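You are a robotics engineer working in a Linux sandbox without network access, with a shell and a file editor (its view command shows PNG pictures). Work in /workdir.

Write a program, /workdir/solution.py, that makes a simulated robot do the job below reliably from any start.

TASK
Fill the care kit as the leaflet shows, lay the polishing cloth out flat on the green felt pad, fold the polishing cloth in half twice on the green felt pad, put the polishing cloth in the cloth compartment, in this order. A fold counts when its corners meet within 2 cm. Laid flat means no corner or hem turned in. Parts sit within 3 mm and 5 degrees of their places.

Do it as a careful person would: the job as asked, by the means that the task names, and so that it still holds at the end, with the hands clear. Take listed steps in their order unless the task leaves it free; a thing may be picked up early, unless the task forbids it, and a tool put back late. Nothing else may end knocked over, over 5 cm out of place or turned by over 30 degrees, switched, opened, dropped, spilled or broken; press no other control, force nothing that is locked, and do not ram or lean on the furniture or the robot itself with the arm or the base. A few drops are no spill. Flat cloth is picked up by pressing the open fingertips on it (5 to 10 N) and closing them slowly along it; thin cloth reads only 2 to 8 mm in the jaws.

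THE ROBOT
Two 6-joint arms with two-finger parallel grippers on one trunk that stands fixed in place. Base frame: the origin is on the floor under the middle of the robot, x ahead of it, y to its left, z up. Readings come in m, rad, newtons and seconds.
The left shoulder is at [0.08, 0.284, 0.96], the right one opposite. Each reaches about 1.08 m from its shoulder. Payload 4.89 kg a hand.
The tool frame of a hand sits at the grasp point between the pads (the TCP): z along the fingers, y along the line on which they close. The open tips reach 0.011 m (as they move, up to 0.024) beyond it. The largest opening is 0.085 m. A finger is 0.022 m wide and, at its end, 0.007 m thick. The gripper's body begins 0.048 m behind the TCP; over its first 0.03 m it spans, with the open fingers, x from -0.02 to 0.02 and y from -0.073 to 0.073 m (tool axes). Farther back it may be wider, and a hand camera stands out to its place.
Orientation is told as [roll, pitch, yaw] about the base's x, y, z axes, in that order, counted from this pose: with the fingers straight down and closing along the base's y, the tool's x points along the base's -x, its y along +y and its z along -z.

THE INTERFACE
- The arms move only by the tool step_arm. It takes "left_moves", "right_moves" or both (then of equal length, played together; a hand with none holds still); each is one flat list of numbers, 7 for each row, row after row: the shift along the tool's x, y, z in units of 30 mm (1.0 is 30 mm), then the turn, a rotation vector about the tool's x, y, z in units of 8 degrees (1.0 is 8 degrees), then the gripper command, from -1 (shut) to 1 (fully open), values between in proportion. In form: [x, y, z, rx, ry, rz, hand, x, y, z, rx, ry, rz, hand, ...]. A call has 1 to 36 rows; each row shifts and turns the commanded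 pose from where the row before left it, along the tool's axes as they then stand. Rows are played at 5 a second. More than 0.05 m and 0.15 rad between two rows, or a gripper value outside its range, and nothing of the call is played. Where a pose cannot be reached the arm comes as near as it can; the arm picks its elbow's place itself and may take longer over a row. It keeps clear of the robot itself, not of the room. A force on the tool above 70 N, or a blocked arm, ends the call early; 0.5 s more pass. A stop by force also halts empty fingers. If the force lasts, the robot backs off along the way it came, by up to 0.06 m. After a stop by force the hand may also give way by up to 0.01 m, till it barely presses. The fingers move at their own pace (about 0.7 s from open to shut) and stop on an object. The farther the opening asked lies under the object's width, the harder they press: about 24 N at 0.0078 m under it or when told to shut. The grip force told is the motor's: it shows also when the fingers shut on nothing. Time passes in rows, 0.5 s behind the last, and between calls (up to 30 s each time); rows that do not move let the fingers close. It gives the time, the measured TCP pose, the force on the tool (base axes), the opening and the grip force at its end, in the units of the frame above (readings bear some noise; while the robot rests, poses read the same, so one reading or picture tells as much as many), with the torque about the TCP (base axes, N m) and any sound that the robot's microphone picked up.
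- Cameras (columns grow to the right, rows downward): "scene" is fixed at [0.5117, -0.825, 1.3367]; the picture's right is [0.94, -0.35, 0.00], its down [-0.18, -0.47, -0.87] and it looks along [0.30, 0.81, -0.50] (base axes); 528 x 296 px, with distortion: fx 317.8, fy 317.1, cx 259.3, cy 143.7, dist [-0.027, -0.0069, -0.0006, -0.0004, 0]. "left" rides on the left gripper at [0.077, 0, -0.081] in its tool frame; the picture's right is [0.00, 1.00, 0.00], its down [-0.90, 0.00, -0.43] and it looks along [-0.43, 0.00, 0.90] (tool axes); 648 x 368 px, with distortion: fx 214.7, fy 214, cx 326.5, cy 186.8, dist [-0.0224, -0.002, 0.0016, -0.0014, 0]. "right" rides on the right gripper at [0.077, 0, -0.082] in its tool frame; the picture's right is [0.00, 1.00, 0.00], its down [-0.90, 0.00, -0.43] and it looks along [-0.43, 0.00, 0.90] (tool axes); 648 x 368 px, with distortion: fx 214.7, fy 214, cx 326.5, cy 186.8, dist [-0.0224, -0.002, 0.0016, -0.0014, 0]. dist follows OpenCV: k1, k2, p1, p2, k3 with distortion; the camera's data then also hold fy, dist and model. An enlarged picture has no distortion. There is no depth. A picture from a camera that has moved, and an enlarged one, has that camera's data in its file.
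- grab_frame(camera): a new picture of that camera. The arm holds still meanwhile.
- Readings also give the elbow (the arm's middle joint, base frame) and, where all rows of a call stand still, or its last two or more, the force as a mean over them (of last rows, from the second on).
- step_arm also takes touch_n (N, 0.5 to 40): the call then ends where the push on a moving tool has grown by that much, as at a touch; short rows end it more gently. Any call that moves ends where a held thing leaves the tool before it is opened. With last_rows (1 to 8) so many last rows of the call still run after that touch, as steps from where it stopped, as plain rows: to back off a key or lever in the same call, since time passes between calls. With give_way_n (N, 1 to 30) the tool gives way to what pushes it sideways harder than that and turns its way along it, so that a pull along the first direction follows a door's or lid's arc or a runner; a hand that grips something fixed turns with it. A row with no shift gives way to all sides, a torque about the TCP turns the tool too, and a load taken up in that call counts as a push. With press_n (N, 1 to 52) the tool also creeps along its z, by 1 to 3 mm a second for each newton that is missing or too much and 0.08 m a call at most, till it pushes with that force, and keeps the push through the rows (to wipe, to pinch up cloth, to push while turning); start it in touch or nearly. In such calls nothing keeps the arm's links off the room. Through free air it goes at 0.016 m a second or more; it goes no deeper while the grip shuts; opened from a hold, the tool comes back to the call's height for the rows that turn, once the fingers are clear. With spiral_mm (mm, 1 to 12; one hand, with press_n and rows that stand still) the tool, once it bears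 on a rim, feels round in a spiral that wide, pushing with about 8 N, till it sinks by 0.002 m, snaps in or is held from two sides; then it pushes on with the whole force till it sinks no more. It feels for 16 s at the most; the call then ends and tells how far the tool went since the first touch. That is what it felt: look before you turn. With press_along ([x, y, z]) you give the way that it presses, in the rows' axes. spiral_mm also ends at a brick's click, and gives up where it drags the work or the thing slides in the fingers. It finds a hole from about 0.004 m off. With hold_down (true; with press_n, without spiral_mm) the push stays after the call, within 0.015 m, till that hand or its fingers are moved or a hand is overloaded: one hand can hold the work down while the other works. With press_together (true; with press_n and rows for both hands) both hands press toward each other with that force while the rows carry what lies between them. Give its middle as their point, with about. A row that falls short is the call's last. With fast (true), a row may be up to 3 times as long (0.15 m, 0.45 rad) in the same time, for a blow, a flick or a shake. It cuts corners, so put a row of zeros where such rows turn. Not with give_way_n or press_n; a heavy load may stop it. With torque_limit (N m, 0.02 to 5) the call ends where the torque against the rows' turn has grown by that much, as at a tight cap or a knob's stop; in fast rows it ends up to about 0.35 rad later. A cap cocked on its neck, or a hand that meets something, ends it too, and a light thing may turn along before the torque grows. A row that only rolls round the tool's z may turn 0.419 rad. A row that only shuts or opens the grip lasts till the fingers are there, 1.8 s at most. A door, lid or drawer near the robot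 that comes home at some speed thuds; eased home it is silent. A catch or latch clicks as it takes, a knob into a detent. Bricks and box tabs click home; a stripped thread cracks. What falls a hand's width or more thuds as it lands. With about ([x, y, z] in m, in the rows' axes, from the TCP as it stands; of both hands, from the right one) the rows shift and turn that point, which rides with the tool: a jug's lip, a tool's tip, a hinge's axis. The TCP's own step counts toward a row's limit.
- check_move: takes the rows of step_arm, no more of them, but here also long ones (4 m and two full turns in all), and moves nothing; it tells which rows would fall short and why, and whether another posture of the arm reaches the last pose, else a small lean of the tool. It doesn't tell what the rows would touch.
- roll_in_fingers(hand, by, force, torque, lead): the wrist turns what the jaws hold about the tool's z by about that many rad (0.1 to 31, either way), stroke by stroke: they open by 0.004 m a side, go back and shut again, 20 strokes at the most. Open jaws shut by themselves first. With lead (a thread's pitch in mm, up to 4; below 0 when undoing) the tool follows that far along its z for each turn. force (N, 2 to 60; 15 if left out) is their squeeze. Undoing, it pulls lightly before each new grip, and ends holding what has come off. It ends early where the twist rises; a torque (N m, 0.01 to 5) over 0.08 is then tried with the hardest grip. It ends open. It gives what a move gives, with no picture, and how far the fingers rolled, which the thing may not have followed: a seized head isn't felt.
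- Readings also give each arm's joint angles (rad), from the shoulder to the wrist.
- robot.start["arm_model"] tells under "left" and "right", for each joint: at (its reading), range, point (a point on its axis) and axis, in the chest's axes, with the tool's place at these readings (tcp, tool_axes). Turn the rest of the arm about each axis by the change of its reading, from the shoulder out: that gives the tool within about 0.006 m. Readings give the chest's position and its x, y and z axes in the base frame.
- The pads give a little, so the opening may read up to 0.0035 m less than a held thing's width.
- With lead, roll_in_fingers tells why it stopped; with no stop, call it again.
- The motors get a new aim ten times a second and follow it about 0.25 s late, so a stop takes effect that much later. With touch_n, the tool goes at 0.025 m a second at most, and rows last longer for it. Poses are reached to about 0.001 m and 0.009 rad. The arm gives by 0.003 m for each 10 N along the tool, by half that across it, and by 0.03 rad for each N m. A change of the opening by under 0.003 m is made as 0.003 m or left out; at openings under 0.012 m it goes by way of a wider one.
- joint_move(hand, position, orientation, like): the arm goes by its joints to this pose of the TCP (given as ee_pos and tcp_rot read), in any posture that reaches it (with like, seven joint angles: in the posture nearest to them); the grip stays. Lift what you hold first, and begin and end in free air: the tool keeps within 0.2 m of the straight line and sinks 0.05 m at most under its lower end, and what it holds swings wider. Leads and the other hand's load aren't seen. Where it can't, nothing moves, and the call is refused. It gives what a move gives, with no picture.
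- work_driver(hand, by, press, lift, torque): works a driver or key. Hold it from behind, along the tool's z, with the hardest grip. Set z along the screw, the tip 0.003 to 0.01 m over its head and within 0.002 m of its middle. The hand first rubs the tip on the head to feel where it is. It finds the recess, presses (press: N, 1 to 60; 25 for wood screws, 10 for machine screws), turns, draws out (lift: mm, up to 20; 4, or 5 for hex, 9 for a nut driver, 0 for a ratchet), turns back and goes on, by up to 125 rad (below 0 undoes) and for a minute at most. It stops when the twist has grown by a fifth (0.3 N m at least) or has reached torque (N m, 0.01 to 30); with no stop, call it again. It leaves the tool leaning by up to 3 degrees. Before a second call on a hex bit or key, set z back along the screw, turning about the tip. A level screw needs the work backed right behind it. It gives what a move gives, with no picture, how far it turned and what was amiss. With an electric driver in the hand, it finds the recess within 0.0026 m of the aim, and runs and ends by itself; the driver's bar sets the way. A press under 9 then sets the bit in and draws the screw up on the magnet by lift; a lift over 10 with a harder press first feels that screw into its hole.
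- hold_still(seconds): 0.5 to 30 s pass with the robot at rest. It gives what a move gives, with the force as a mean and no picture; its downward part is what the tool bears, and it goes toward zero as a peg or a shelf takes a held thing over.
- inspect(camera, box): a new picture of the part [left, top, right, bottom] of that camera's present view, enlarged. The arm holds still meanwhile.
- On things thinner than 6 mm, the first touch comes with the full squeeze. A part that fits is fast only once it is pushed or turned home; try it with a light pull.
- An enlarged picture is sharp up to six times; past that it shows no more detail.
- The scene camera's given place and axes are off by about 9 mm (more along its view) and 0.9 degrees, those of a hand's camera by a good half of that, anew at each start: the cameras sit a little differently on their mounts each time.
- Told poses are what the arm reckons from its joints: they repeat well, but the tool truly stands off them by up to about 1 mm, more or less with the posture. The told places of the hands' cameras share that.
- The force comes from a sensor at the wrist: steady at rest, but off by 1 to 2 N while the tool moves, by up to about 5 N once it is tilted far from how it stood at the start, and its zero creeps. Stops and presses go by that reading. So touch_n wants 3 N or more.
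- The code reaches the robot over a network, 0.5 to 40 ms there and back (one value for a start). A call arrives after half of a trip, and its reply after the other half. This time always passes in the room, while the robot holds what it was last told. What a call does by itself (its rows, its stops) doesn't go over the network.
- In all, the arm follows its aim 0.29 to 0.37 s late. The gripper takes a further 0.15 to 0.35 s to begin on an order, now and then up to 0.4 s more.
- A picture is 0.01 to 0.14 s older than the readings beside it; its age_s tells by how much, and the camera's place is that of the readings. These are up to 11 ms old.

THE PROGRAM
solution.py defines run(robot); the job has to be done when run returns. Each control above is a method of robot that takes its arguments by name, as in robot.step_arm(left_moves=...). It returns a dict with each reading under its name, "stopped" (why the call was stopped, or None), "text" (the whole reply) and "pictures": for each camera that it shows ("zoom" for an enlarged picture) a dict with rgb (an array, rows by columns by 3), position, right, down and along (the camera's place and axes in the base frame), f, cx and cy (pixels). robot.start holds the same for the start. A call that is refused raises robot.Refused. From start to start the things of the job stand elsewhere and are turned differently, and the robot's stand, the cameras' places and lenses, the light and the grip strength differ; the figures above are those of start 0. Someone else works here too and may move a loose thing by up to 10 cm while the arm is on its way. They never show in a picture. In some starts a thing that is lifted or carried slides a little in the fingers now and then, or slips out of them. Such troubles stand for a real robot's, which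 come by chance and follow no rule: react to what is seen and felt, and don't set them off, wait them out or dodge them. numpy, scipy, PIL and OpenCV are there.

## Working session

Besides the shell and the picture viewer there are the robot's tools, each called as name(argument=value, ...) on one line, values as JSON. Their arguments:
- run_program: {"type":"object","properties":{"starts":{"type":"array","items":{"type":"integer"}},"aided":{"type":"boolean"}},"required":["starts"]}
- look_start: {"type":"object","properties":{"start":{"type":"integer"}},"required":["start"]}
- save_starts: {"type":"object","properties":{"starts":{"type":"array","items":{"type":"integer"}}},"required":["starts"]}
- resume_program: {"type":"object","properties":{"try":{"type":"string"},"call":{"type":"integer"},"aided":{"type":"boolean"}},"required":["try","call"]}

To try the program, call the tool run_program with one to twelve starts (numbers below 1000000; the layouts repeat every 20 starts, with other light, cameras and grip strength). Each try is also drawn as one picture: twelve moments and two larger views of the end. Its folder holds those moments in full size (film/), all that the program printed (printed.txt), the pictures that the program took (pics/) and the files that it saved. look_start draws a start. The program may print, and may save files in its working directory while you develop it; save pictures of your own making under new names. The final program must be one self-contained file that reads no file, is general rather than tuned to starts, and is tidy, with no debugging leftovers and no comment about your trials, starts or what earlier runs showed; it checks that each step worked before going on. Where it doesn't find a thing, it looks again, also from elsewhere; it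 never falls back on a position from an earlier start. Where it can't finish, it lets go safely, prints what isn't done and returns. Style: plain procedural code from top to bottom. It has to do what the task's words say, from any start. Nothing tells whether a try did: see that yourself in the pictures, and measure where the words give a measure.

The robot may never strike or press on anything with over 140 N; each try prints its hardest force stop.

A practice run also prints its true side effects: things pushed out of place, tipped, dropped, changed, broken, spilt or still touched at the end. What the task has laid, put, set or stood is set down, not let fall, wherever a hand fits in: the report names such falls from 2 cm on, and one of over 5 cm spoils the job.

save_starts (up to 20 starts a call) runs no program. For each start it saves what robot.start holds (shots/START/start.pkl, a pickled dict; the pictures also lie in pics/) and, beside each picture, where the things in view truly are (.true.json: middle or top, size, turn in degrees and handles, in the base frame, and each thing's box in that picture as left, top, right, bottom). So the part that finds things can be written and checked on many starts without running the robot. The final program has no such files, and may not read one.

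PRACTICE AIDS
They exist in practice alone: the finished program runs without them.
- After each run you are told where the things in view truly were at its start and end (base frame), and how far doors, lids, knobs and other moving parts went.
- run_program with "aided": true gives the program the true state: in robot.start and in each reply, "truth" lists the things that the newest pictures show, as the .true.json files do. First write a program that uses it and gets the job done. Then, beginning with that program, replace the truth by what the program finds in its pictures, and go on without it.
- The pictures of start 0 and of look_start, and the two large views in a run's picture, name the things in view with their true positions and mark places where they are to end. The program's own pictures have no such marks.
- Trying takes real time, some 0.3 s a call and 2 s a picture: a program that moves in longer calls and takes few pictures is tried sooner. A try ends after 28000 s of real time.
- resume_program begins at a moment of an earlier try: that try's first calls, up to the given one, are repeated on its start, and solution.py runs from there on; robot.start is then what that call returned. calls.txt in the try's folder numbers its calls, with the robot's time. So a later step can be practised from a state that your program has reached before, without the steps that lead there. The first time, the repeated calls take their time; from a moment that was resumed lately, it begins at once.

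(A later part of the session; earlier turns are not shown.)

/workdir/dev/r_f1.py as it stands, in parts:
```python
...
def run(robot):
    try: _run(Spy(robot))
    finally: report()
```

```bash
cd /workdir; for s in 379 397 402 382; do echo == $s; grep -n "tray\|survey" runs/123_start$s/log.txt | cut -c1-220; done; grep -n "def find_tray" -A32 src/30_find.py; grep -n "def fit_edges" -A48 src/20_vision.py
```

```text
== 379
1:#1 t=3.0 survey l q=[0.784, 0.1671, 0.9808, 0.002, 0.0, -0.002] F=[0.0, 0.1, 0.5] w=0.0  
2:#2 PIC 001_survey left
3:#3 t=5.9 survey/feel_table l q=[0.7852, 0.2135, 0.7786, 0.002, 0.0, -0.002] F=[-0.7, 0.2, 0.2] w=0.0  
4:#4 t=8.3 survey/feel_table l q=[0.785, 0.2143, 0.7438, 0.002, 0.0, -0.002] F=[-0.8, 0.5, 1.6] w=0.0 stopped in row 9 (left hand): the force on the tool changed by as much as was asked; the c 
5:#5 t=9.6 survey l q=[0.785, 0.2143, 0.844, -0.007, 0.0, 0.004] F=[-0.1, 0.3, -0.2] w=0.0  
6:#6 t=11.7 survey/sight_tray r q=[0.7445, -0.2358, 0.9789, 0.0019, -0.098, 0.0028] F=[0.1, -0.4, 0.7] w=0.0  
7:#7 PIC 002_sight_tray right
8:#8 t=15.2 survey l q=[0.8049, 0.1848, 0.959, 1.405, 0.003, -0.0005] F=[-0.9, 0.4, 0.6] w=0.0  
9:#8 t=15.2 survey r q=[0.8885, -0.3222, 0.8695, 1.402, -0.0025, -0.0026] F=[0.3, -0.1, 0.6] w=0.0  
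10:#9 PIC 003_survey left
11:#10 PIC 004_survey right
12:#11 t=18.8 survey l q=[0.7651, 0.2646, 0.8596, -0.0, 0.498, 0.0] F=[0.5, 0.9, 1.0] w=0.0  
13:#11 t=18.8 survey r q=[0.8576, -0.3018, 0.9792, -0.0057, 0.449, -0.0053] F=[0.1, 2.3, -1.1] w=0.0  
14:#12 PIC 005_survey left
15:#13 PIC 006_survey right
16:#14 t=22.6 survey l q=[0.8051, 0.1643, 0.9589, -1.503, -0.002, -0.0001] F=[-0.4, 0.8, -1.0] w=0.0  
17:#14 t=22.6 survey r q=[0.8884, -0.3511, 0.8693, -1.4, 0.0033, 0.0046] F=[0.8, 0.0, 0.0] w=0.0  
18:#15 PIC 007_survey left
19:#16 PIC 008_survey right
20:#17 t=26.4 survey/park l q=[0.6418, 0.5252, 0.9887, 0.002, 0.004, 0.0] F=[-0.4, 0.3, 0.1] w=0.0  
21:   survey {'pad': [0.8447, 0.1652, 0.7392, 0.0074], 'tray': [0.9133, -0.2199, 0.7392, -0.0011], 'edge': 0.6427, 'table': 0.7392} {'left': [-0.5, 0.4, -0.2, 2.7, 3.7, -7.6], 'right': [2.0, -0.2, -4.1, 13.0, -2.5, 1.0]}
22:STATE survey 17
139:#93 t=202.1 view_tray/look_down r q=[0.9243, -0.1499, 0.9282, -0.0012, 0.1101, 0.0327] F=[0.7, 0.8, -0.7] w=0.0  
141:   tray True [0.9132, -0.2196, 0.7392, 0.0001] [('cork block', [0.748, -0.152, 0.755], -114.0), ('wax tin', [0.676, -0.061, 0.756], -94.0), ('wax brush', [0.672, -0.253, 0.77], 28.0), ('oil bottle', [0.756, -0.291, 0
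164:#115 t=249.9 view_tray/look_down r q=[0.9239, -0.1496, 0.9297, -0.0, 0.112, 0.0348] F=[1.0, 0.7, -0.4] w=0.0  
166:   tray True [0.9131, -0.2199, 0.7392, 0.0001] [('cork block', [0.748, -0.152, 0.755], -114.0), ('wax tin', [0.676, -0.061, 0.756], -94.0), ('wax brush', [0.672, -0.253, 0.77], 28.0), ('oil bottle', [0.756, -0.291, 0
== 397
1:#1 t=2.4 survey l q=[0.7279, 0.1142, 0.9873, 0.002, -0.004, -0.0] F=[-0.2, 0.0, -0.3] w=0.0  
2:#2 PIC 001_survey left
3:#3 t=4.4 survey/feel_table l q=[0.7301, 0.1641, 0.7869, 0.002, 0.003, -0.002] F=[0.0, -0.2, 0.5] w=0.0  
4:#4 t=7.2 survey/feel_table l q=[0.7297, 0.1642, 0.7438, 0.002, 0.003, -0.002] F=[0.1, -0.1, 0.7] w=0.0 stopped in row 11 (left hand): the force on the tool changed by as much as was asked; the  
5:#5 t=8.4 survey l q=[0.7292, 0.1642, 0.8438, 0.002, 0.005, -0.002] F=[0.2, 0.0, -0.6] w=0.0  
6:#6 t=10.0 survey/sight_tray r q=[0.6885, -0.2868, 0.979, -0.002, -0.103, 0.0002] F=[-0.5, -1.1, -0.1] w=0.0  
7:#7 PIC 002_sight_tray right
8:#8 t=13.2 survey l q=[0.7494, 0.1337, 0.9592, 1.403, 0.0035, 0.0025] F=[0.0, 0.2, -0.2] w=0.0  
9:#8 t=13.2 survey r q=[0.827, -0.3741, 0.8702, 1.397, 0.0003, 0.002] F=[-0.1, 0.3, -0.2] w=0.0  
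10:#9 PIC 003_survey left
11:#10 PIC 004_survey right
12:#11 t=16.8 survey l q=[0.7086, 0.213, 0.8594, -0.0015, 0.494, 0.0011] F=[1.6, -0.6, 1.2] w=0.0  
13:#11 t=16.8 survey r q=[0.7964, -0.3554, 0.9789, -0.002, 0.454, -0.0009] F=[1.4, -0.1, -1.7] w=0.0  
14:#12 PIC 005_survey left
15:#13 PIC 006_survey right
16:#14 t=20.5 survey l q=[0.7486, 0.1139, 0.9591, -1.498, 0.0018, 0.0031] F=[0.4, 0.2, -0.3] w=0.0  
17:#14 t=20.5 survey r q=[0.8264, -0.4048, 0.8699, -1.403, -0.0016, -0.0023] F=[0.3, 0.2, -0.1] w=0.0  
18:#15 PIC 007_survey left
19:#16 PIC 008_survey right
20:#17 t=24.2 survey/park l q=[0.5939, 0.4752, 0.9876, 0.002, 0.002, -0.001] F=[0.2, -0.5, -0.3] w=0.0  
21:   survey {'pad': [0.7944, 0.1153, 0.7392, 0.0058], 'tray': [0.863, -0.2698, 0.7392, -0.0061], 'edge': 0.5934, 'table': 0.7392} {'left': [-1.2, 0.1, 9.0, -3.6, 6.4, -1.5], 'right': [2.8, 5.9, -3.5, -3.1, 2.5, 4.6]}
22:STATE survey 17
133:#89 t=180.4 view_tray/look_down r q=[0.8738, -0.1997, 0.929, 0.002, -0.003, -0.002] F=[-0.2, -0.1, 0.1] w=0.0  
135:   tray True [0.862, -0.2697, 0.7392, -0.0051] [('cork block', [0.655, -0.197, 0.755], -14.0), ('wax tin', [0.714, -0.103, 0.756], -92.0), ('wax brush', [0.707, -0.319, 0.77], -62.0), ('oil bottle', [0.804, -0.503, 0
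158:#111 t=228.5 view_tray/look_down r q=[0.8734, -0.1997, 0.9304, 0.007, 0.003, -0.002] F=[0.8, -0.9, -0.3] w=0.0  
160:   tray True [0.8617, -0.2696, 0.7392, -0.0054] [('cork block', [0.655, -0.197, 0.755], -14.0), ('wax tin', [0.714, -0.103, 0.756], -92.0), ('wax brush', [0.707, -0.319, 0.77], -62.0), ('oil bottle', [0.804, -0.503, 
== 402
1:#1 t=2.7 survey l q=[0.7882, 0.166, 0.9675, 0.009, 0.0, 0.0] F=[-0.3, 0.4, 0.0] w=0.0  
2:#2 PIC 001_survey left
3:#3 t=5.7 survey/feel_table l q=[0.7885, 0.2136, 0.768, -0.0, 0.002, 0.0] F=[0.0, 0.2, 0.3] w=0.0  
4:#4 t=7.7 survey/feel_table l q=[0.7885, 0.2135, 0.7438, 0.0, 0.0, 0.0] F=[0.0, 0.1, 1.0] w=0.0 stopped in row 7 (left hand): the force on the tool changed by as much as was asked; the c 
5:#5 t=8.9 survey l q=[0.7885, 0.2136, 0.8433, -0.0, 0.002, 0.0] F=[0.0, 0.4, -0.3] w=0.0  
6:#6 t=10.6 survey/sight_tray r q=[0.7483, -0.2359, 0.9794, 0.0002, -0.099, -0.004] F=[0.6, 0.0, -0.1] w=0.0  
7:#7 PIC 002_sight_tray right
8:#8 t=13.9 survey l q=[0.8087, 0.1834, 0.9586, 1.398, 0.0023, 0.0016] F=[0.2, 0.2, 0.0] w=0.0  
9:#8 t=13.9 survey r q=[0.8798, -0.3217, 0.8688, 1.401, 0.0007, 0.0039] F=[0.8, 1.2, 0.4] w=0.0  
10:#9 PIC 003_survey left
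11:#10 PIC 004_survey right
12:#11 t=17.5 survey l q=[0.7682, 0.2641, 0.8601, 0.0027, 0.492, -0.0032] F=[0.3, -0.5, 1.6] w=0.0  
13:#11 t=17.5 survey r q=[0.8486, -0.3012, 0.9795, 0.0051, 0.45, 0.007] F=[1.3, 2.2, 2.1] w=0.0  
14:#12 PIC 005_survey left
15:#13 PIC 006_survey right
16:#14 t=21.4 survey l q=[0.8081, 0.1633, 0.9584, -1.501, 0.003, 0.0002] F=[-0.1, 0.0, 0.0] w=0.0  
17:#14 t=21.4 survey r q=[0.8794, -0.3525, 0.8694, -1.393, 0.0012, -0.0069] F=[0.9, 0.7, -0.2] w=0.0  
18:#15 PIC 007_survey left
19:#16 PIC 008_survey right
20:#17 t=25.3 survey/park l q=[0.6422, 0.5231, 0.9903, 0.007, 0.002, -0.004] F=[0.4, 0.2, 0.6] w=0.0  
21:   survey {'pad': [0.8445, 0.1639, 0.7392, 0.007], 'tray': [0.9113, -0.2214, 0.7392, -0.0014], 'edge': 0.6435, 'table': 0.7392} {'left': [-2.4, -0.7, -12.1, -4.7, 5.2, -3.7], 'right': [0.4, -0.4, -0.2, -7.6, -1.5, 7.2
22:STATE survey 17
139:#93 t=192.1 view_tray/look_down r q=[0.9219, -0.1498, 0.9293, 0.0013, 0.093, 0.028] F=[1.2, 0.8, 1.3] w=0.0  
141:   tray True [0.9116, -0.2217, 0.7392, -0.0004] [('cork block', [0.752, -0.131, 0.755], -90.0), ('wax tin', [0.757, -0.05, 0.756], -58.0), ('wax brush', [0.75, -0.31, 0.77], 153.0), ('oil bottle', [0.671, -0.068, 0.7
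164:#115 t=240.8 view_tray/look_down r q=[0.9226, -0.1514, 0.9305, -0.0008, 0.096, 0.0238] F=[1.1, 1.2, -0.4] w=0.0  
166:   tray True [0.9115, -0.2214, 0.7392, -0.0009] [('cork block', [0.752, -0.131, 0.755], -90.0), ('wax tin', [0.757, -0.05, 0.756], -58.0), ('wax brush', [0.75, -0.31, 0.77], 153.0), ('oil bottle', [0.671, -0.068, 0.7
== 382
1:#1 t=2.2 survey l q=[0.7812, 0.1666, 0.9782, -0.009, -0.002, 0.003] F=[0.3, 0.3, 0.8] w=0.0  
2:#2 PIC 001_survey left
3:#3 t=4.4 survey/feel_table l q=[0.7841, 0.215, 0.7781, -0.0, 0.004, -0.002] F=[-0.1, -0.2, 0.5] w=0.0  
4:#4 t=6.8 survey/feel_table l q=[0.7833, 0.2145, 0.7441, -0.0, 0.004, -0.002] F=[1.1, -1.0, 0.8] w=0.0 stopped in row 9 (left hand): the force on the tool changed by as much as was asked; the c 
5:#5 t=8.1 survey l q=[0.7829, 0.2146, 0.8437, -0.0, 0.004, -0.002] F=[0.2, 0.8, 0.5] w=0.0  
6:#6 t=9.7 survey/sight_tray r q=[0.743, -0.2351, 0.9794, -0.0002, -0.099, 0.004] F=[-0.2, 0.4, -0.4] w=0.0  
7:#7 PIC 002_sight_tray right
8:#8 t=13.0 survey l q=[0.8032, 0.1853, 0.9595, 1.398, -0.0039, 0.0007] F=[0.5, -0.6, 0.1] w=0.0  
9:#8 t=13.0 survey r q=[0.8773, -0.3218, 0.8702, 1.4, -0.0023, -0.0016] F=[-0.3, 0.1, -0.1] w=0.0  
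10:#9 PIC 003_survey left
11:#10 PIC 004_survey right
12:#11 t=16.7 survey l q=[0.7639, 0.2653, 0.8603, -0.005, 0.499, -0.0025] F=[-0.2, -0.3, 1.6] w=0.0  
13:#11 t=16.7 survey r q=[0.8468, -0.3004, 0.9796, 0.0, 0.454, 0.0] F=[1.3, -1.2, 1.2] w=0.0  
14:#12 PIC 005_survey left
15:#13 PIC 006_survey right
16:#14 t=20.6 survey l q=[0.8021, 0.1641, 0.9584, -1.503, -0.002, -0.0001] F=[0.2, 0.2, 0.1] w=0.0  
17:#14 t=20.6 survey r q=[0.8776, -0.3525, 0.8695, -1.405, -0.0025, -0.0035] F=[0.1, -0.2, 0.3] w=0.0  
18:#15 PIC 007_survey left
19:#16 PIC 008_survey right
20:#17 t=24.5 survey/park l q=[0.6449, 0.5257, 0.9898, -0.004, 0.007, -0.005] F=[-0.1, -0.7, 0.8] w=0.0  
21:   survey {'pad': [0.8449, 0.1651, 0.7395, 0.0037], 'tray': [0.911, -0.2196, 0.7395, -0.0006], 'edge': 0.6439, 'table': 0.7395} {'left': [0.1, 3.9, -0.9, 4.1, 1.4, -8.7], 'right': [-2.1, 1.1, 8.6, -0.5, 8.7, 2.6]}
22:STATE survey 17
138:#92 t=185.9 view_tray/look_down r q=[0.9221, -0.1503, 0.9299, -0.0012, 0.0951, 0.0368] F=[0.4, -0.8, -0.4] w=0.0  
140:   tray True [0.9114, -0.2193, 0.7395, -0.0012] [('cork block', [0.752, -0.131, 0.755], -90.0), ('wax tin', [0.757, -0.05, 0.756], -58.0), ('wax brush', [0.75, -0.31, 0.77], 153.0), ('oil bottle', [0.671, -0.068, 0.7
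159:#110 t=228.8 view_tray/look_down r q=[0.9231, -0.1493, 0.9303, -0.0058, 0.0942, 0.0254] F=[0.4, -0.7, -0.1] w=0.0  
161:   tray True [0.9115, -0.219, 0.7395, -0.0012] [('cork block', [0.752, -0.131, 0.755], -90.0), ('wax tin', [0.757, -0.05, 0.756], -58.0), ('wax brush', [0.75, -0.31, 0.77], 153.0), ('oil bottle', [0.671, -0.068, 0.78
105:def find_tray(pics, near, half):
106-    """The tray's place near a point. Which end has the pockets is told while they are empty, and then kept."""
107-    cell, z = 0.003, S["table"] + TRAY_SIZE[2]
108-    plan = plan_view(pics, "pine", near, half + 0.22, [z], cell, unseen=0.4)
109-    allowed = np.abs(grid((0, 0), half + 0.22, 0, cell)).max(-1) < half
110-    score, spot, yaw = best_match(plan, near, cell, TRAY_SIZE[:2], np.radians(range(-45, 46, 3)), 0.02, allowed)
111-    first = S["tray"] is None
112-    yaws = [yaw, yaw + np.pi] if first else [S["tray"][3] + wrap(yaw - S["tray"][3], np.pi)]
113-    fits = [fit_edges(pics, vec(*spot, S["table"], yaw), tray_model, (0.016, 0.008, 0.004, 0.003),
114-                      (0, 1, 2, 3) if first else (0, 1, 3)) for yaw in yaws]
115-    place, met = max(fits, key=lambda fit: fit[1])
116-    place[2] = S["table"]
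117-    return place if score > 0.15 and met > (0.3 if first else 0.5) else None
118-
119-
120-def part_rings(name, rings=None, margin=0.0):
121-    """Points round a part at close heights, in its own frame, with their outward normals."""
122-    part = PARTS[name]
123-    heights, shares = np.transpose([part["shape"][k] for k in rings] if rings else part["shape"])
124-    levels = np.unique(np.r_[heights, np.arange(heights[0], heights[-1], 0.006)])
125-    found = [outline(np.multiply(part["size"], np.interp(z, heights, shares)) + 2 * margin, z) for z in levels]
126-    return np.concatenate([f[0] for f in found]), np.concatenate([f[1] for f in found])
127-
128-
129-def part_points(name, place, margin=0.0):
130-    return placed(place, part_rings(name, margin=margin)[0])
131-
132-
133-def without(pics, shapes):
134-    """The pictures with these convex things masked out."""
135-    pics = [dict(pic, free=pic["free"].copy()) for pic in pics]
136-    for pic in pics:
137-        for points in shapes:
243:def fit_edges(pics, place, model, reaches, free=(0, 1, 3), mount_too=False):
244-    """Move a thing's model till its edges lie on those in the pictures.
245-
246-    model(pic, place) lists (image, points, normals, least fall) in the thing's own frame. With
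247-    mount_too, the camera's mount error is fitted as well. Returns the place and the share of
248-    the edge points that were met.
249-    """
250-    place, free, hand = np.array(place, float), list(free), pics[0]["hand"]
251-    mount, met = S["mount"][hand], 0.0
252-    for reach in reaches:
253-        found, asked = [], 0
254-        for pic in pics:
255-            pic = aimed(pic, mount)
256-            for image, points, normals, least in model(pic, place):
257-                world, outward = placed(place, points), normals @ turn(place[3]).T
258-                offset, fall = snap(pic, image, world, outward, reach)
259-                good = fall > least
260-                asked += (good | (sample(pic, pic["free"] * ~pic["glare"], world[None])[0] > 0.99)).sum()
261-                pixels = project(pic, world + offset[:, None] * outward)
262-                found.append((pic, points[good], normals[good], pixels[good]))
263-        if sum(len(f[1]) for f in found) < 8:
264-            return place, 0.0
265-
266-        def misfit(x):
267-            trial = place.copy()
268-            trial[free] = x[:len(free)]
269-            out = []
270-            for pic, points, normals, pixels in found:
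271-                world = placed(trial, points)
272-                seen = on_level(aimed(pic, x[len(free):] if mount_too else mount), pixels, world[:, 2])
273-                out.append(((seen - world) * (normals @ turn(trial[3]).T)).sum(1))
274-            return np.concatenate(out)
275-
276-        x = np.r_[place[free], mount] if mount_too else place[free]
277-        prior = np.r_[np.zeros(len(free)), 0.0015 / MOUNT_SPREAD][:len(x)]
278-        error = misfit(x)
279-        slopes = np.column_stack([(misfit(x + 1e-4 * e) - error) / 1e-4 for e in np.eye(len(x))])
280-        change = np.zeros(len(x))
281-        for scale in np.geomspace(reach, max(reach / 8, 0.0005), 8):
282-            weight = 1 / (1 + ((error + slopes @ change) / scale) ** 2) ** 2
283-            normal = slopes.T @ (slopes * weight[:, None]) + np.diag(prior ** 2 + 1e-6)
284-            change = -np.linalg.solve(normal, slopes.T @ (weight * error) + prior ** 2 * x)
285-        x = x + change
286-        place[free] = x[:len(free)]
287-        mount = x[len(free):] if mount_too else mount
288-        met = (np.abs(misfit(x)) < 0.0012).sum() / max(asked, 1)
289-    S["mount"][hand] = mount
290-    return place, met
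291-
```

```bash
cd /workdir; for s in 379 397 382; do echo == $s; grep -n "lay_in\|crease\|lies_in" runs/123_start$s/log.txt | cut -c1-200; done; python3 dev/mp.py 4 380 'runs/123_start379/*view_tray*' 'runs/123_start397/*view_tray*' 2>&1 | tail -3; ls runs/123_start379/; cat dev/mp.py
```

```text
== 379
153:#105 t=223.4 take_packet/grasp_crease r q=[0.6477, 0.1095, 0.7398, -1.573, 1.198, 0.0012] F=[-0.5, 5.1, -2.5] w=0.048  
154:#106 t=225.7 grasp_crease/work_jaws r q=[0.6396, 0.1089, 0.7436, -1.5689, 1.208, -0.0016] F=[0.2, 5.0, 0.8] w=0.0024  
155:#107 t=227.2 take_packet/grasp_crease r q=[0.6229, 0.1093, 0.7413, -1.5711, 1.203, 0.0036] F=[0.1, 4.8, -2.2] w=0.0024  
156:#108 t=229.0 grasp_crease/work_jaws r q=[0.6322, 0.1089, 0.7388, -1.569, 1.192, -0.0017] F=[0.1, 4.9, -1.9] w=0.048  
157:#109 t=229.9 take_packet/grasp_crease r q=[0.6477, 0.1088, 0.74, -1.573, 1.196, 0.0012] F=[-0.1, 4.7, -2.9] w=0.048  
158:#110 t=232.2 grasp_crease/work_jaws r q=[0.6387, 0.1089, 0.7422, -1.5662, 1.21, 0.0003] F=[-0.4, 5.0, -0.7] w=0.0041  
159:   = crease True 0.0041
160:#111 t=237.8 stow_cloth/lay_in_compartment r q=[0.7438, -0.1501, 0.9242, -1.5743, 0.494, -0.0007] F=[0.5, 2.9, -1.3] w=0.0036  
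161:#112 t=240.7 stow_cloth/lay_in_compartment r q=[0.8332, -0.1497, 0.8655, -1.5714, 0.407, 0.0018] F=[0.4, 2.1, -0.9] w=0.0036  
162:#113 t=244.0 stow_cloth/lay_in_compartment r q=[0.9709, -0.1498, 0.7618, -1.5712, 0.196, 0.0019] F=[0.2, 1.1, -0.1] w=0.0036  
163:#114 t=246.9 stow_cloth/lay_in_compartment r q=[0.9795, -0.149, 0.8618, -1.5712, 0.197, 0.0019] F=[0.0, 1.4, -0.8] w=0.0216  
== 397
147:#101 t=201.6 take_packet/grasp_crease r q=[0.5982, 0.1107, 0.7399, -1.5691, 1.201, 0.006] F=[0.0, 0.2, -1.6] w=0.0479  
148:#102 t=203.8 grasp_crease/work_jaws r q=[0.5896, 0.1095, 0.7438, -1.5731, 1.208, 0.0011] F=[2.8, 0.7, 2.9] w=0.0023  
149:#103 t=205.2 take_packet/grasp_crease r q=[0.574, 0.1099, 0.7411, -1.5686, 1.201, 0.0] F=[1.0, 0.3, -0.2] w=0.0026  
150:#104 t=207.0 grasp_crease/work_jaws r q=[0.5827, 0.11, 0.7385, -1.573, 1.192, -0.0026] F=[0.9, 0.7, -1.4] w=0.0488  
151:#105 t=207.8 take_packet/grasp_crease r q=[0.5988, 0.1103, 0.7402, -1.5706, 1.204, -0.0024] F=[1.0, 0.3, -1.7] w=0.0488  
152:#106 t=210.0 grasp_crease/work_jaws r q=[0.5893, 0.1099, 0.7428, -1.5737, 1.199, 0.0016] F=[1.7, 0.7, 0.9] w=0.0026  
153:   = crease True 0.0026
154:#107 t=216.2 stow_cloth/lay_in_compartment r q=[0.6937, -0.1986, 0.9241, -1.5697, 0.499, -0.0047] F=[1.0, 0.6, -1.4] w=0.0026  
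155:#108 t=219.1 stow_cloth/lay_in_compartment r q=[0.7813, -0.1991, 0.8654, -1.5824, 0.401, 0.0025] F=[0.5, -0.1, -1.4] w=0.0026  
156:#109 t=222.4 stow_cloth/lay_in_compartment r q=[0.9206, -0.2004, 0.7625, -1.578, 0.201, -0.0014] F=[0.0, 0.0, 0.2] w=0.0026  
157:#110 t=225.3 stow_cloth/lay_in_compartment r q=[0.9291, -0.1997, 0.862, -1.5775, 0.194, -0.0063] F=[0.9, 0.4, -0.8] w=0.0215  
== 382
152:#104 t=208.0 take_packet/grasp_crease r q=[0.6467, 0.1151, 0.7399, -1.5636, 1.202, 0.006] F=[2.1, -3.3, 1.5] w=0.048  
153:#105 t=210.3 grasp_crease/work_jaws r q=[0.6384, 0.1152, 0.7431, -1.5719, 1.204, -0.0052] F=[2.9, -3.2, 3.3] w=0.0032  
154:   = crease True 0.0032
155:#106 t=216.2 stow_cloth/lay_in_compartment r q=[0.7407, -0.1505, 0.9237, -1.5743, 0.499, 0.0035] F=[0.8, -0.9, 1.0] w=0.0029  
156:#107 t=219.2 stow_cloth/lay_in_compartment r q=[0.8313, -0.1491, 0.8652, -1.569, 0.398, 0.0007] F=[0.4, -1.3, 0.5] w=0.0029  
157:#108 t=222.5 stow_cloth/lay_in_compartment r q=[0.9698, -0.1491, 0.7643, -1.5713, 0.206, 0.0029] F=[0.7, -1.0, 0.5] w=0.0029  
158:#109 t=225.4 stow_cloth/lay_in_compartment r q=[0.9787, -0.1494, 0.8639, -1.5713, 0.206, 0.0029] F=[0.1, -1.2, 0.0] w=0.0218  
    return _nx.concatenate(arrs, 0, dtype=dtype, casting=casting)
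           ~~~~~~~~~~~~~~~^^^^^^^^^^^^^^^^^^^^^^^^^^^^^^^^^^^^^^^
ValueError: need at least one array to concatenate
001_survey.pkl
002_sight_tray.pkl
003_survey.pkl
004_survey.pkl
005_survey.pkl
006_survey.pkl
007_survey.pkl
008_survey.pkl
009_sight_cloth.pkl
010_look_down.pkl
011_drawn_cloth.pkl
012_drawn_cloth.pkl
013_look_down.pkl
014_look_down.pkl
015_spy_f1.pkl
016_pinch.pkl
017_pinch.pkl
018_spy_f1.pkl
019_spy_f1.pkl
020_spy_f1.pkl
021_far_hem.pkl
022_spy_f1.pkl
023_far_hem.pkl
024_look_down.pkl
025_far_hem.pkl
026_look_down.pkl
027_look_down.pkl
028__ironed.pkl
029_overhang_at.pkl
030_look_down.pkl
calls.txt
film
film.png
flat.state
kit.state
log.txt
packet.state
pics
printed.txt
solution.py
strip.state
survey.state
import cv2,numpy as np,sys,glob,pickle
# usage: mp.py cols width glob...   (pkl pictures, turned upright)
cols=int(sys.argv[1]); W=int(sys.argv[2]); ims=[]
for g in sys.argv[3:]:
    for f in sorted(glob.glob('runs/'+g+'.pkl')):
        im=np.ascontiguousarray(pickle.load(open(f,'rb'))['rgb'][::-1,::-1,::-1]); h,w=im.shape[:2]
        im=cv2.resize(im,(W,int(W*368/648)),interpolation=cv2.INTER_AREA); cv2.putText(im,f[5:-4].replace('_start',' '),(3,12),0,0.4,(255,0,255)); ims.append(im)
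while len(ims)%cols: ims.append(ims[0]*0)
cv2.imwrite('v/a.png',np.vstack([np.hstack(ims[i:i+cols]) for i in range(0,len(ims),cols)]))
```

```bash
cd /workdir; python3 dev/mp.py 2 560 '123_start379/030*' '123_start397/02[9]*look*' '123_start402/030*' '123_start382/029*look*'; ls runs/123_start397 | grep look_down; grep -h "= crease" runs/123_*/log.txt | tr '\n' ' '; grep -h "= pinch" runs/123_*/log.txt | tr '\n' ' '
```

```text
010_look_down.pkl
013_look_down.pkl
014_look_down.pkl
022_look_down.pkl
024_look_down.pkl
025_look_down.pkl
028_look_down.pkl
   = crease True 0.0032    = crease True 0.0028    = crease True 0.0027    = crease True 0.0032    = crease True 0.0041    = crease True 0.0032    = crease True 0.0033    = crease True 0.0029    = crease True 0.0029    = crease True 0.0026    = crease True 0.0025    = crease True 0.0026    = pinch True [0.002, 0.002]    = pinch True [0.0021, 0.0021]    = pinch True [0.002, 0.002]    = pinch True [0.0019, 0.0019]    = pinch True [0.002, 0.002]    = pinch True [0.0019, 0.0019]    = pinch True [0.002, 0.002]    = pinch True [0.002, 0.002]    = pinch True [0.0019, 0.0019]    = pinch True [0.002, 0.002]    = pinch True [0.0019, 0.0019]    = pinch True [0.002, 0.002] 
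```

View /workdir/v/a.png

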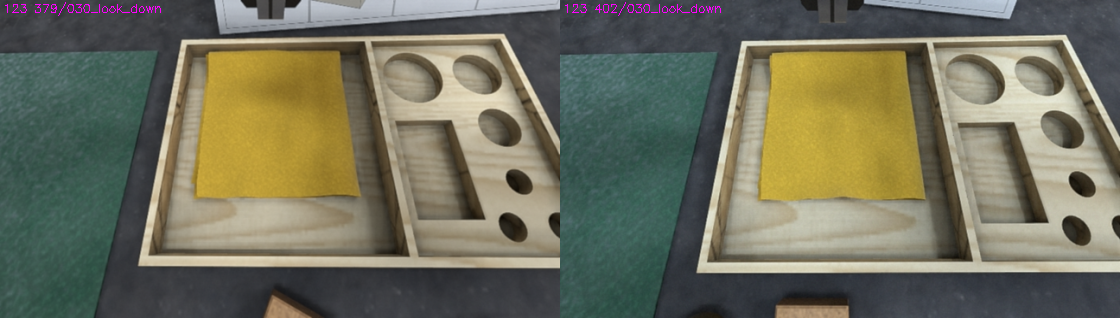

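```bash
cd /workdir; grep -n "= strip" -A24 runs/122_start356/log.txt | cut -c1-260; grep -l "left the tool" runs/1[0-2]*/log.txt | while read f; do echo $f; grep "left the tool" $f | cut -c1-60; done
```

```text
272:   = strip True [0.268, 0.151] 0.976 (0.757, [[2, 5, 7], [-3, 9, 9], [-286, -10, -26], 'max', 13])
273-#195 t=369.1 grasp_hem/follow_hem l q=[0.6021, 0.1611, 0.7377, -1.6095, 1.0946, -0.0918] F=[3.6, -1.9, 0.2] w=0.0568  
274-#195 t=369.1 grasp_hem/follow_hem r q=[0.6029, 0.0607, 0.7359, 1.8484, 1.0127, 0.5127] F=[-6.1, -1.0, -3.6] w=0.0563  
275-#196 t=371.9 work_jaws/follow_hem l q=[0.5849, 0.1612, 0.7478, -1.5999, 1.0977, -0.0925] F=[3.4, -1.8, 1.1] w=0.0024 stopped in row 9 (right hand): the held thing left the tool; the commanded pose is now the 
276-#196 t=371.9 work_jaws/follow_hem r q=[0.5862, 0.0621, 0.7483, 1.8452, 1.0164, 0.5196] F=[-1.0, -0.2, -2.2] w=0.0019 stopped in row 9 (right hand): the held thing left the tool; the commanded pose is now the 
277-   = hem True [0.0024, 0.0019]
278-#197 t=375.4 arch/follow_hem l q=[0.7453, 0.1637, 0.85, -1.5346, -0.1436, -0.1086] F=[-1.1, 0.0, -0.6] w=0.0024  
279-#197 t=375.4 arch/follow_hem r q=[0.7477, 0.065, 0.8499, 1.5692, -0.1509, 0.3979] F=[-0.1, -0.8, 0.3] w=0.0019  
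280-#198 PIC 038_far_hem left
281-   cloth ([[0.852, 0.188, 0.752], [0.852, 0.184, 0.744], [0.744, 0.169, 0.849], [0.747, 0.18, 0.871]], 0.874, 0.28) [9, 25, 146, 151, 159, 165]
282-#199 t=377.6 arch/follow_hem l q=[0.8187, 0.1667, 0.761, -1.5431, 0.0006, -0.093] F=[-0.2, 0.0, 0.1] w=0.0024  
283-#199 t=377.6 arch/follow_hem r q=[0.8261, 0.0672, 0.7613, 1.5972, -0.0116, 0.4028] F=[-0.6, -0.4, 1.2] w=0.0019  
284-#200 t=381.1 fold_again/follow_hem l q=[0.8501, 0.1674, 0.7884, -1.5431, 0.0009, -0.103] F=[-0.1, 0.2, -0.5] w=0.0304  
285-#200 t=381.1 fold_again/follow_hem r q=[0.8554, 0.0684, 0.7869, 1.5972, -0.0116, 0.4028] F=[0.3, -0.8, 0.1] w=0.0301  
286-#201 t=382.4 fold_again/follow_hem l q=[0.818, 0.2051, 0.8723, -1.541, 0.003, -0.1] F=[-0.8, -0.4, -0.1] w=0.0304  
287-#201 t=382.4 fold_again/follow_hem r q=[0.8276, 0.0275, 0.8731, 1.604, -0.0131, 0.3958] F=[-0.1, -0.6, 0.4] w=0.0301  
288-#202 t=386.0 fold_cloth/park r q=[0.5939, -0.3847, 0.99, 0.002, 0.0, -0.002] F=[0.0, 0.0, 0.7] w=0.0301  
289-#203 t=390.0 fold_cloth/sweep_corners l q=[0.8198, 0.1675, 0.7922, 0.495, 0.0062, 0.0033] F=[-0.1, -0.2, -0.3] w=0.0  
290-#204 t=393.7 fold_cloth/sweep_corners l q=[0.8854, 0.2032, 0.7919, 0.494, -0.0044, -0.0024] F=[-0.5, -0.2, -0.4] w=0.0  
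291-#205 t=394.8 sight_folded/park r q=[0.5942, -0.3844, 0.9898, 0.002, -0.003, -0.002] F=[0.4, 0.2, 0.8] w=0.0301  
292-#206 t=396.6 sight_folded/look_down l q=[0.7724, 0.1303, 0.9601, -0.003, 0.002, -0.0] F=[-0.3, 0.2, -0.1] w=0.0  
293-#207 PIC 039_look_down left
294-   cloth ([[0.854, 0.188, 0.745], [0.852, 0.184, 0.744], [0.853, 0.177, 0.761], [0.857, 0.185, 0.746]], 0.761, 0.26) [4, 5, 5, 17, 18, 19]
295-   corners [[0.85, 0.188], [0.715, 0.185], [0.722, 0.034], [0.865, 0.044]] blunt 0.021 area 0.249
296-STATE packet 207
runs/103_start130/log.txt
#83 t=127.6 carry_part/<genexpr> r q=[0.6766, -0.2584, 0.844
runs/103_start139/log.txt
#55 t=88.8 carry_part/<genexpr> r q=[0.8992, -0.2861, 0.8319
runs/103_start307/log.txt
#79 t=123.3 carry_part/<genexpr> r q=[0.7784, -0.4348, 0.838
runs/117_start344/log.txt
#66 t=107.3 carry_part/<genexpr> r q=[0.7351, -0.3306, 0.84,
runs/117_start351/log.txt
#30 t=49.9 carry_part/<genexpr> r q=[0.9181, -0.2378, 0.8074
runs/122_start354/log.txt
#29 t=43.4 carry_part/<genexpr> r q=[0.7012, -0.2934, 0.8069
runs/122_start356/log.txt
#196 t=371.9 work_jaws/follow_hem l q=[0.5849, 0.1612, 0.747
#196 t=371.9 work_jaws/follow_hem r q=[0.5862, 0.0621, 0.748
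```

```bash
cd /workdir; ls runs/122_start356 | tail -22; python3 dev/mp.py 3 460 '122_start356/0[5-9]*' ; python3 - <<'E'
import glob,subprocess
fs=sorted(glob.glob('/workdir/runs/122_start356/*.pkl'))[-9:]
subprocess.run(['python3','dev/mp.py','3','460']+[f.split('runs/')[1][:-4] for f in fs],cwd='/workdir')
E
```

```text
034_look_down.pkl
035_far_hem.pkl
036_far_hem.pkl
037_look_down.pkl
038_far_hem.pkl
039_look_down.pkl
040_look_down.pkl
041__ironed.pkl
042_overhang_at.pkl
043_look_down.pkl
calls.txt
film
film.png
flat.state
kit.state
log.txt
packet.state
pics
printed.txt
solution.py
strip.state
survey.stateTraceback (most recent call last):
  File "/workdir/dev/mp.py", line 9, in <module>
    cv2.imwrite('v/a.png',np.vstack([np.hstack(ims[i:i+cols]) for i in range(0,len(ims),cols)]))
                          ~~~~~~~~~^^^^^^^^^^^^^^^^^^^^^^^^^^^^^^^^^^^^^^^^^^^^^^^^^^^^^^^^^^^^
    return _nx.concatenate(arrs, 0, dtype=dtype, casting=casting)
           ~~~~~~~~~~~~~~~^^^^^^^^^^^^^^^^^^^^^^^^^^^^^^^^^^^^^^^
ValueError: need at least one array to concatenate
```

View /workdir/v/a.png

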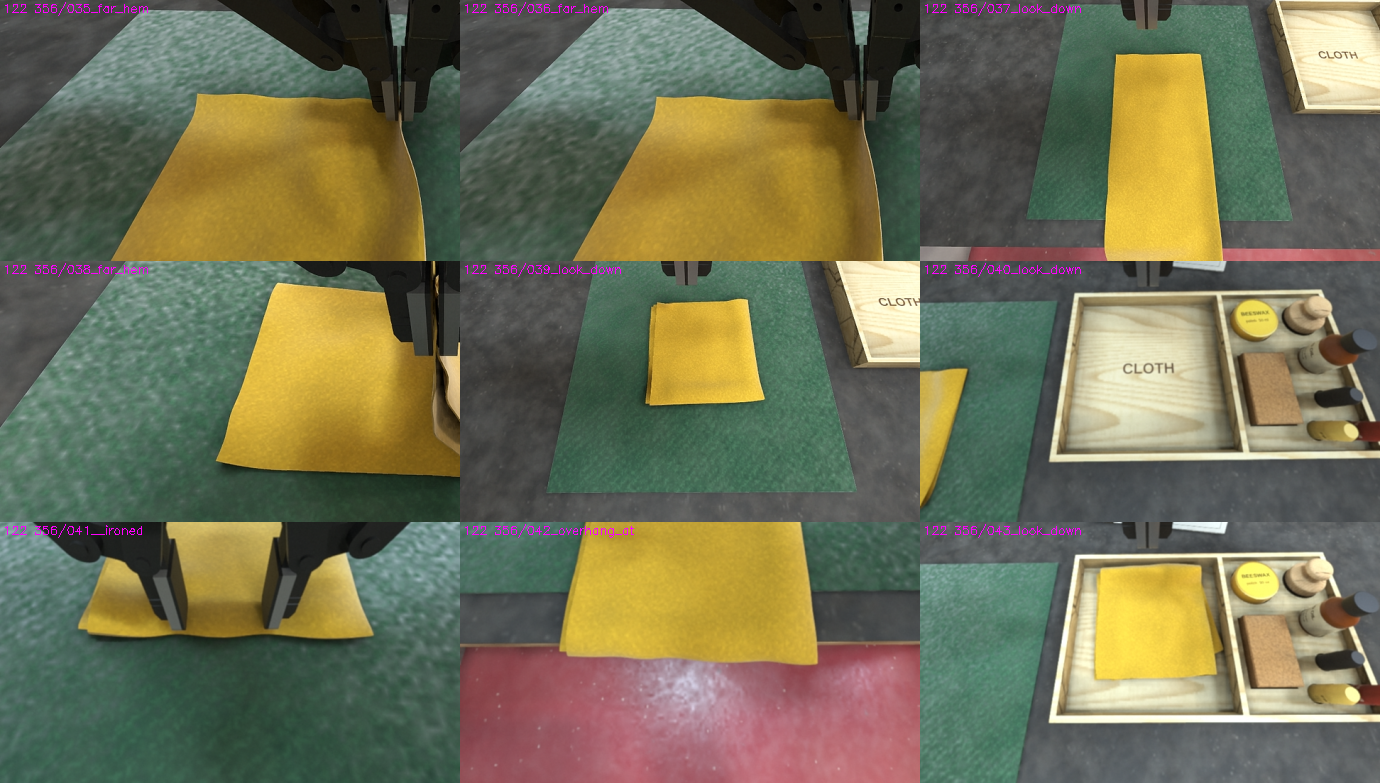

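```bash
cd /workdir; for f in runs/{108,117,122,123}_*/log.txt; do python3 - "$f" <<'E'
import sys,re
L=open(sys.argv[1]).read().split('\n'); k=[i for i,l in enumerate(L) if l.startswith('   = packet')]
if k:
    b=[l for l in L[:k[0]] if l.startswith('   corners')][-1]; s=[l for l in L if l.startswith('   = strip')][0]; h=[l for l in L if l.startswith('   = hem')]
    e=[l for l in L if l.startswith('   = end')]
    print(sys.argv[1][5:-8].replace('_start',':'), re.search(r'blunt ([\d.]+)',b).group(1), L[k[0]][17:38], L[k[0]][-4:-2], '| strip', s[16:36], s[s.find('[-2',60):-2] if 0 else re.findall(r'\[-2[89]\d.*?\]',s), h[-1][13:], e and e[0][-3:-1])
E
done
```

```text
108:321 0.015 [0.152, 0.151] 0.962   5 | strip [0.271, 0.152] 0.972 ['[-294, -6, -16]']  [0.002, 0.002] 15
108:322 0.02 [0.155, 0.152] 0.94 ( 16 | strip [0.272, 0.152] 0.954 ['[-293, 3, -13]']  [0.0022, 0.0022] 15
108:324 0.015 [0.152, 0.15] 0.964 (  5 | strip [0.274, 0.151] 0.977 ['[-294, -7, -12]']  [0.002, 0.002] 12
108:326 0.016 [0.147, 0.15] 0.968 (  7 | strip [0.27, 0.15] 0.978 ( ['[-292, 0, -15]']  [0.0019, 0.0019] 13
108:328 0.018 [0.153, 0.152] 0.94 (  9 | strip [0.27, 0.152] 0.96 ( ['[-291, -2, -16]']  [0.002, 0.002] 15
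108:330 0.014 [0.154, 0.149] 0.957   9 | strip [0.271, 0.151] 0.981 ['[-290, -6, -16]']  [0.002, 0.002] 11
108:333 0.015 [0.151, 0.149] 0.967   7 | strip [0.272, 0.15] 0.969  ['[-292, -6, -14]']  [0.002, 0.002] 12
108:335 0.015 [0.147, 0.152] 0.968   6 | strip [0.269, 0.15] 0.983  ['[-292, -4, -15]']  [0.0021, 0.0021] 14
108:337 0.017 [0.151, 0.152] 0.959   6 | strip [0.276, 0.151] 0.969 ['[-291, -12, -17]']  [0.0021, 0.0021] 16
108:338 0.023 [0.152, 0.154] 0.927  10 | strip [0.27, 0.148] 0.928  ['[-292, 11, -13]']  [0.0019, 0.0019] 12
108:339 0.018 [0.156, 0.159] 0.897  18 | strip [0.27, 0.152] 0.974  ['[-293, -1, -16]']  [0.002, 0.002] 68
117:342 0.018 [0.153, 0.152] 0.951  17 | strip [0.264, 0.151] 0.969 ['[-282, 11, -33]']  [0.002, 0.002] 16
117:343 0.015 [0.153, 0.151] 0.961   6 | strip [0.274, 0.151] 0.979 ['[-293, -4, -10]']  [0.002, 0.002] 16
117:344 0.016 [0.146, 0.153] 0.966   7 | strip [0.268, 0.152] 0.981 ['[-292, -3, -16]']  [0.002, 0.0023] 56
117:345 0.018 [0.149, 0.153] 0.959  13 | strip [0.27, 0.15] 0.982 ( ['[-294, 10, -12]']  [0.002, 0.002] 12
117:346 0.015 [0.151, 0.15] 0.976 (  6 | strip [0.271, 0.151] 0.979 ['[-292, -2, -12]']  [0.0021, 0.0021] 20
117:347 0.017 [0.148, 0.151] 0.968  12 | strip [0.269, 0.15] 0.986  ['[-293, 1, -13]']  [0.0019, 0.0019] 19
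117:348 0.018 [0.152, 0.15] 0.96 (0  5 | strip [0.275, 0.151] 0.971 ['[-292, -9, -12]']  [0.002, 0.0024] 15
117:349 0.015 [0.15, 0.151] 0.976 ( 11 | strip [0.272, 0.152] 0.965 ['[-292, 0, -16]']  [0.0019, 0.0019] 19
117:352 0.015 [0.152, 0.151] 0.948   4 | strip [0.274, 0.151] 0.98  ['[-292, -6, -11]']  [0.0019, 0.0024] 76
117:353 0.016 [0.148, 0.151] 0.965  14 | strip [0.27, 0.151] 0.978  ['[-291, 6, -15]']  [0.002, 0.002] 52
122:350 0.011  [0.262, 0.166] 0.982 33 | strip [0.269, 0.165] 0.987 ['[-292, -1, -18]'] e [0.0559, 0.0559] []
122:351 0.015 [0.15, 0.15] 0.972 (0  7 | strip [0.274, 0.152] 0.971 ['[-294, -3, -10]']  [0.002, 0.002] 14
122:352 0.016 [0.152, 0.155] 0.934  41 | strip [0.28, 0.155] 0.923  ['[-289, 14, -8]']  [0.0019, 0.0024] 49
122:354 0.015 [0.153, 0.152] 0.955   9 | strip [0.274, 0.152] 0.976 ['[-292, -1, -10]']  [0.002, 0.002] 12
122:356 0.021 [0.149, 0.151] 0.956  19 | strip [0.268, 0.151] 0.976 ['[-286, -10, -26]']  [0.0024, 0.0019] 24
122:357 0.018 [0.153, 0.152] 0.95 ( 13 | strip [0.269, 0.151] 0.978 ['[-292, 6, -16]']  [0.002, 0.002] 14
122:358 0.015 [0.147, 0.15] 0.968 (  7 | strip [0.272, 0.149] 0.983 ['[-292, -8, -14]']  [0.0022, 0.0025] 11
122:359 0.016 [0.151, 0.154] 0.944   7 | strip [0.269, 0.151] 0.962 ['[-292, 12, -15]']  [0.0019, 0.0019] 14
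122:360 0.016 [0.154, 0.15] 0.953 (  9 | strip [0.273, 0.153] 0.961 ['[-292, 2, -13]']  [0.0021, 0.0021] 11
122:361 0.016 [0.153, 0.151] 0.947  10 | strip [0.273, 0.153] 0.944 ['[-292, -1, -18]']  [0.002, 0.002] 19
122:362 0.016 [0.155, 0.154] 0.923  12 | strip [0.274, 0.151] 0.952 ['[-294, -6, -12]']  [0.002, 0.002] 20
123:365 0.019 [0.149, 0.15] 0.971 ( 14 | strip [0.271, 0.151] 0.975 ['[-292, -4, -14]']  [0.002, 0.002] 11
123:369 0.017 [0.147, 0.151] 0.971   6 | strip [0.269, 0.152] 0.977 ['[-291, 0, -17]']  [0.0021, 0.0021] 11
123:370 0.015 [0.148, 0.151] 0.972   7 | strip [0.268, 0.151] 0.982 ['[-290, -4, -20]']  [0.002, 0.002] 13
123:372 0.016 [0.148, 0.152] 0.963   5 | strip [0.269, 0.151] 0.985 ['[-292, -6, -14]']  [0.0019, 0.0019] 11
123:379 0.016 [0.148, 0.15] 0.971 (  8 | strip [0.269, 0.15] 0.976  ['[-288, -4, -22]']  [0.002, 0.002] 16
123:382 0.017 [0.154, 0.152] 0.93 ( 14 | strip [0.268, 0.15] 0.98 ( ['[-291, -7, -18]']  [0.0019, 0.0019] 13
123:385 0.016 [0.151, 0.15] 0.97 (0  9 | strip [0.271, 0.152] 0.979 ['[-293, -6, -12]']  [0.002, 0.002] 11
123:389 0.015 [0.147, 0.151] 0.972   7 | strip [0.269, 0.151] 0.975 ['[-291, 2, -17]']  [0.002, 0.002] 16
123:392 0.015 [0.152, 0.151] 0.967   6 | strip [0.274, 0.152] 0.979 ['[-293, -2, -12]']  [0.0019, 0.0019] 14
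123:397 0.015 [0.148, 0.151] 0.954   5 | strip [0.271, 0.15] 0.982  ['[-293, -6, -14]']  [0.002, 0.002] 15
123:401 0.016 [0.151, 0.152] 0.949  10 | strip [0.266, 0.15] 0.969  ['[-288, 0, -24]']  [0.0019, 0.0019] 14
123:402 0.016 [0.151, 0.151] 0.955   6 | strip [0.268, 0.151] 0.971 ['[-288, -2, -20]']  [0.002, 0.002] 13
```

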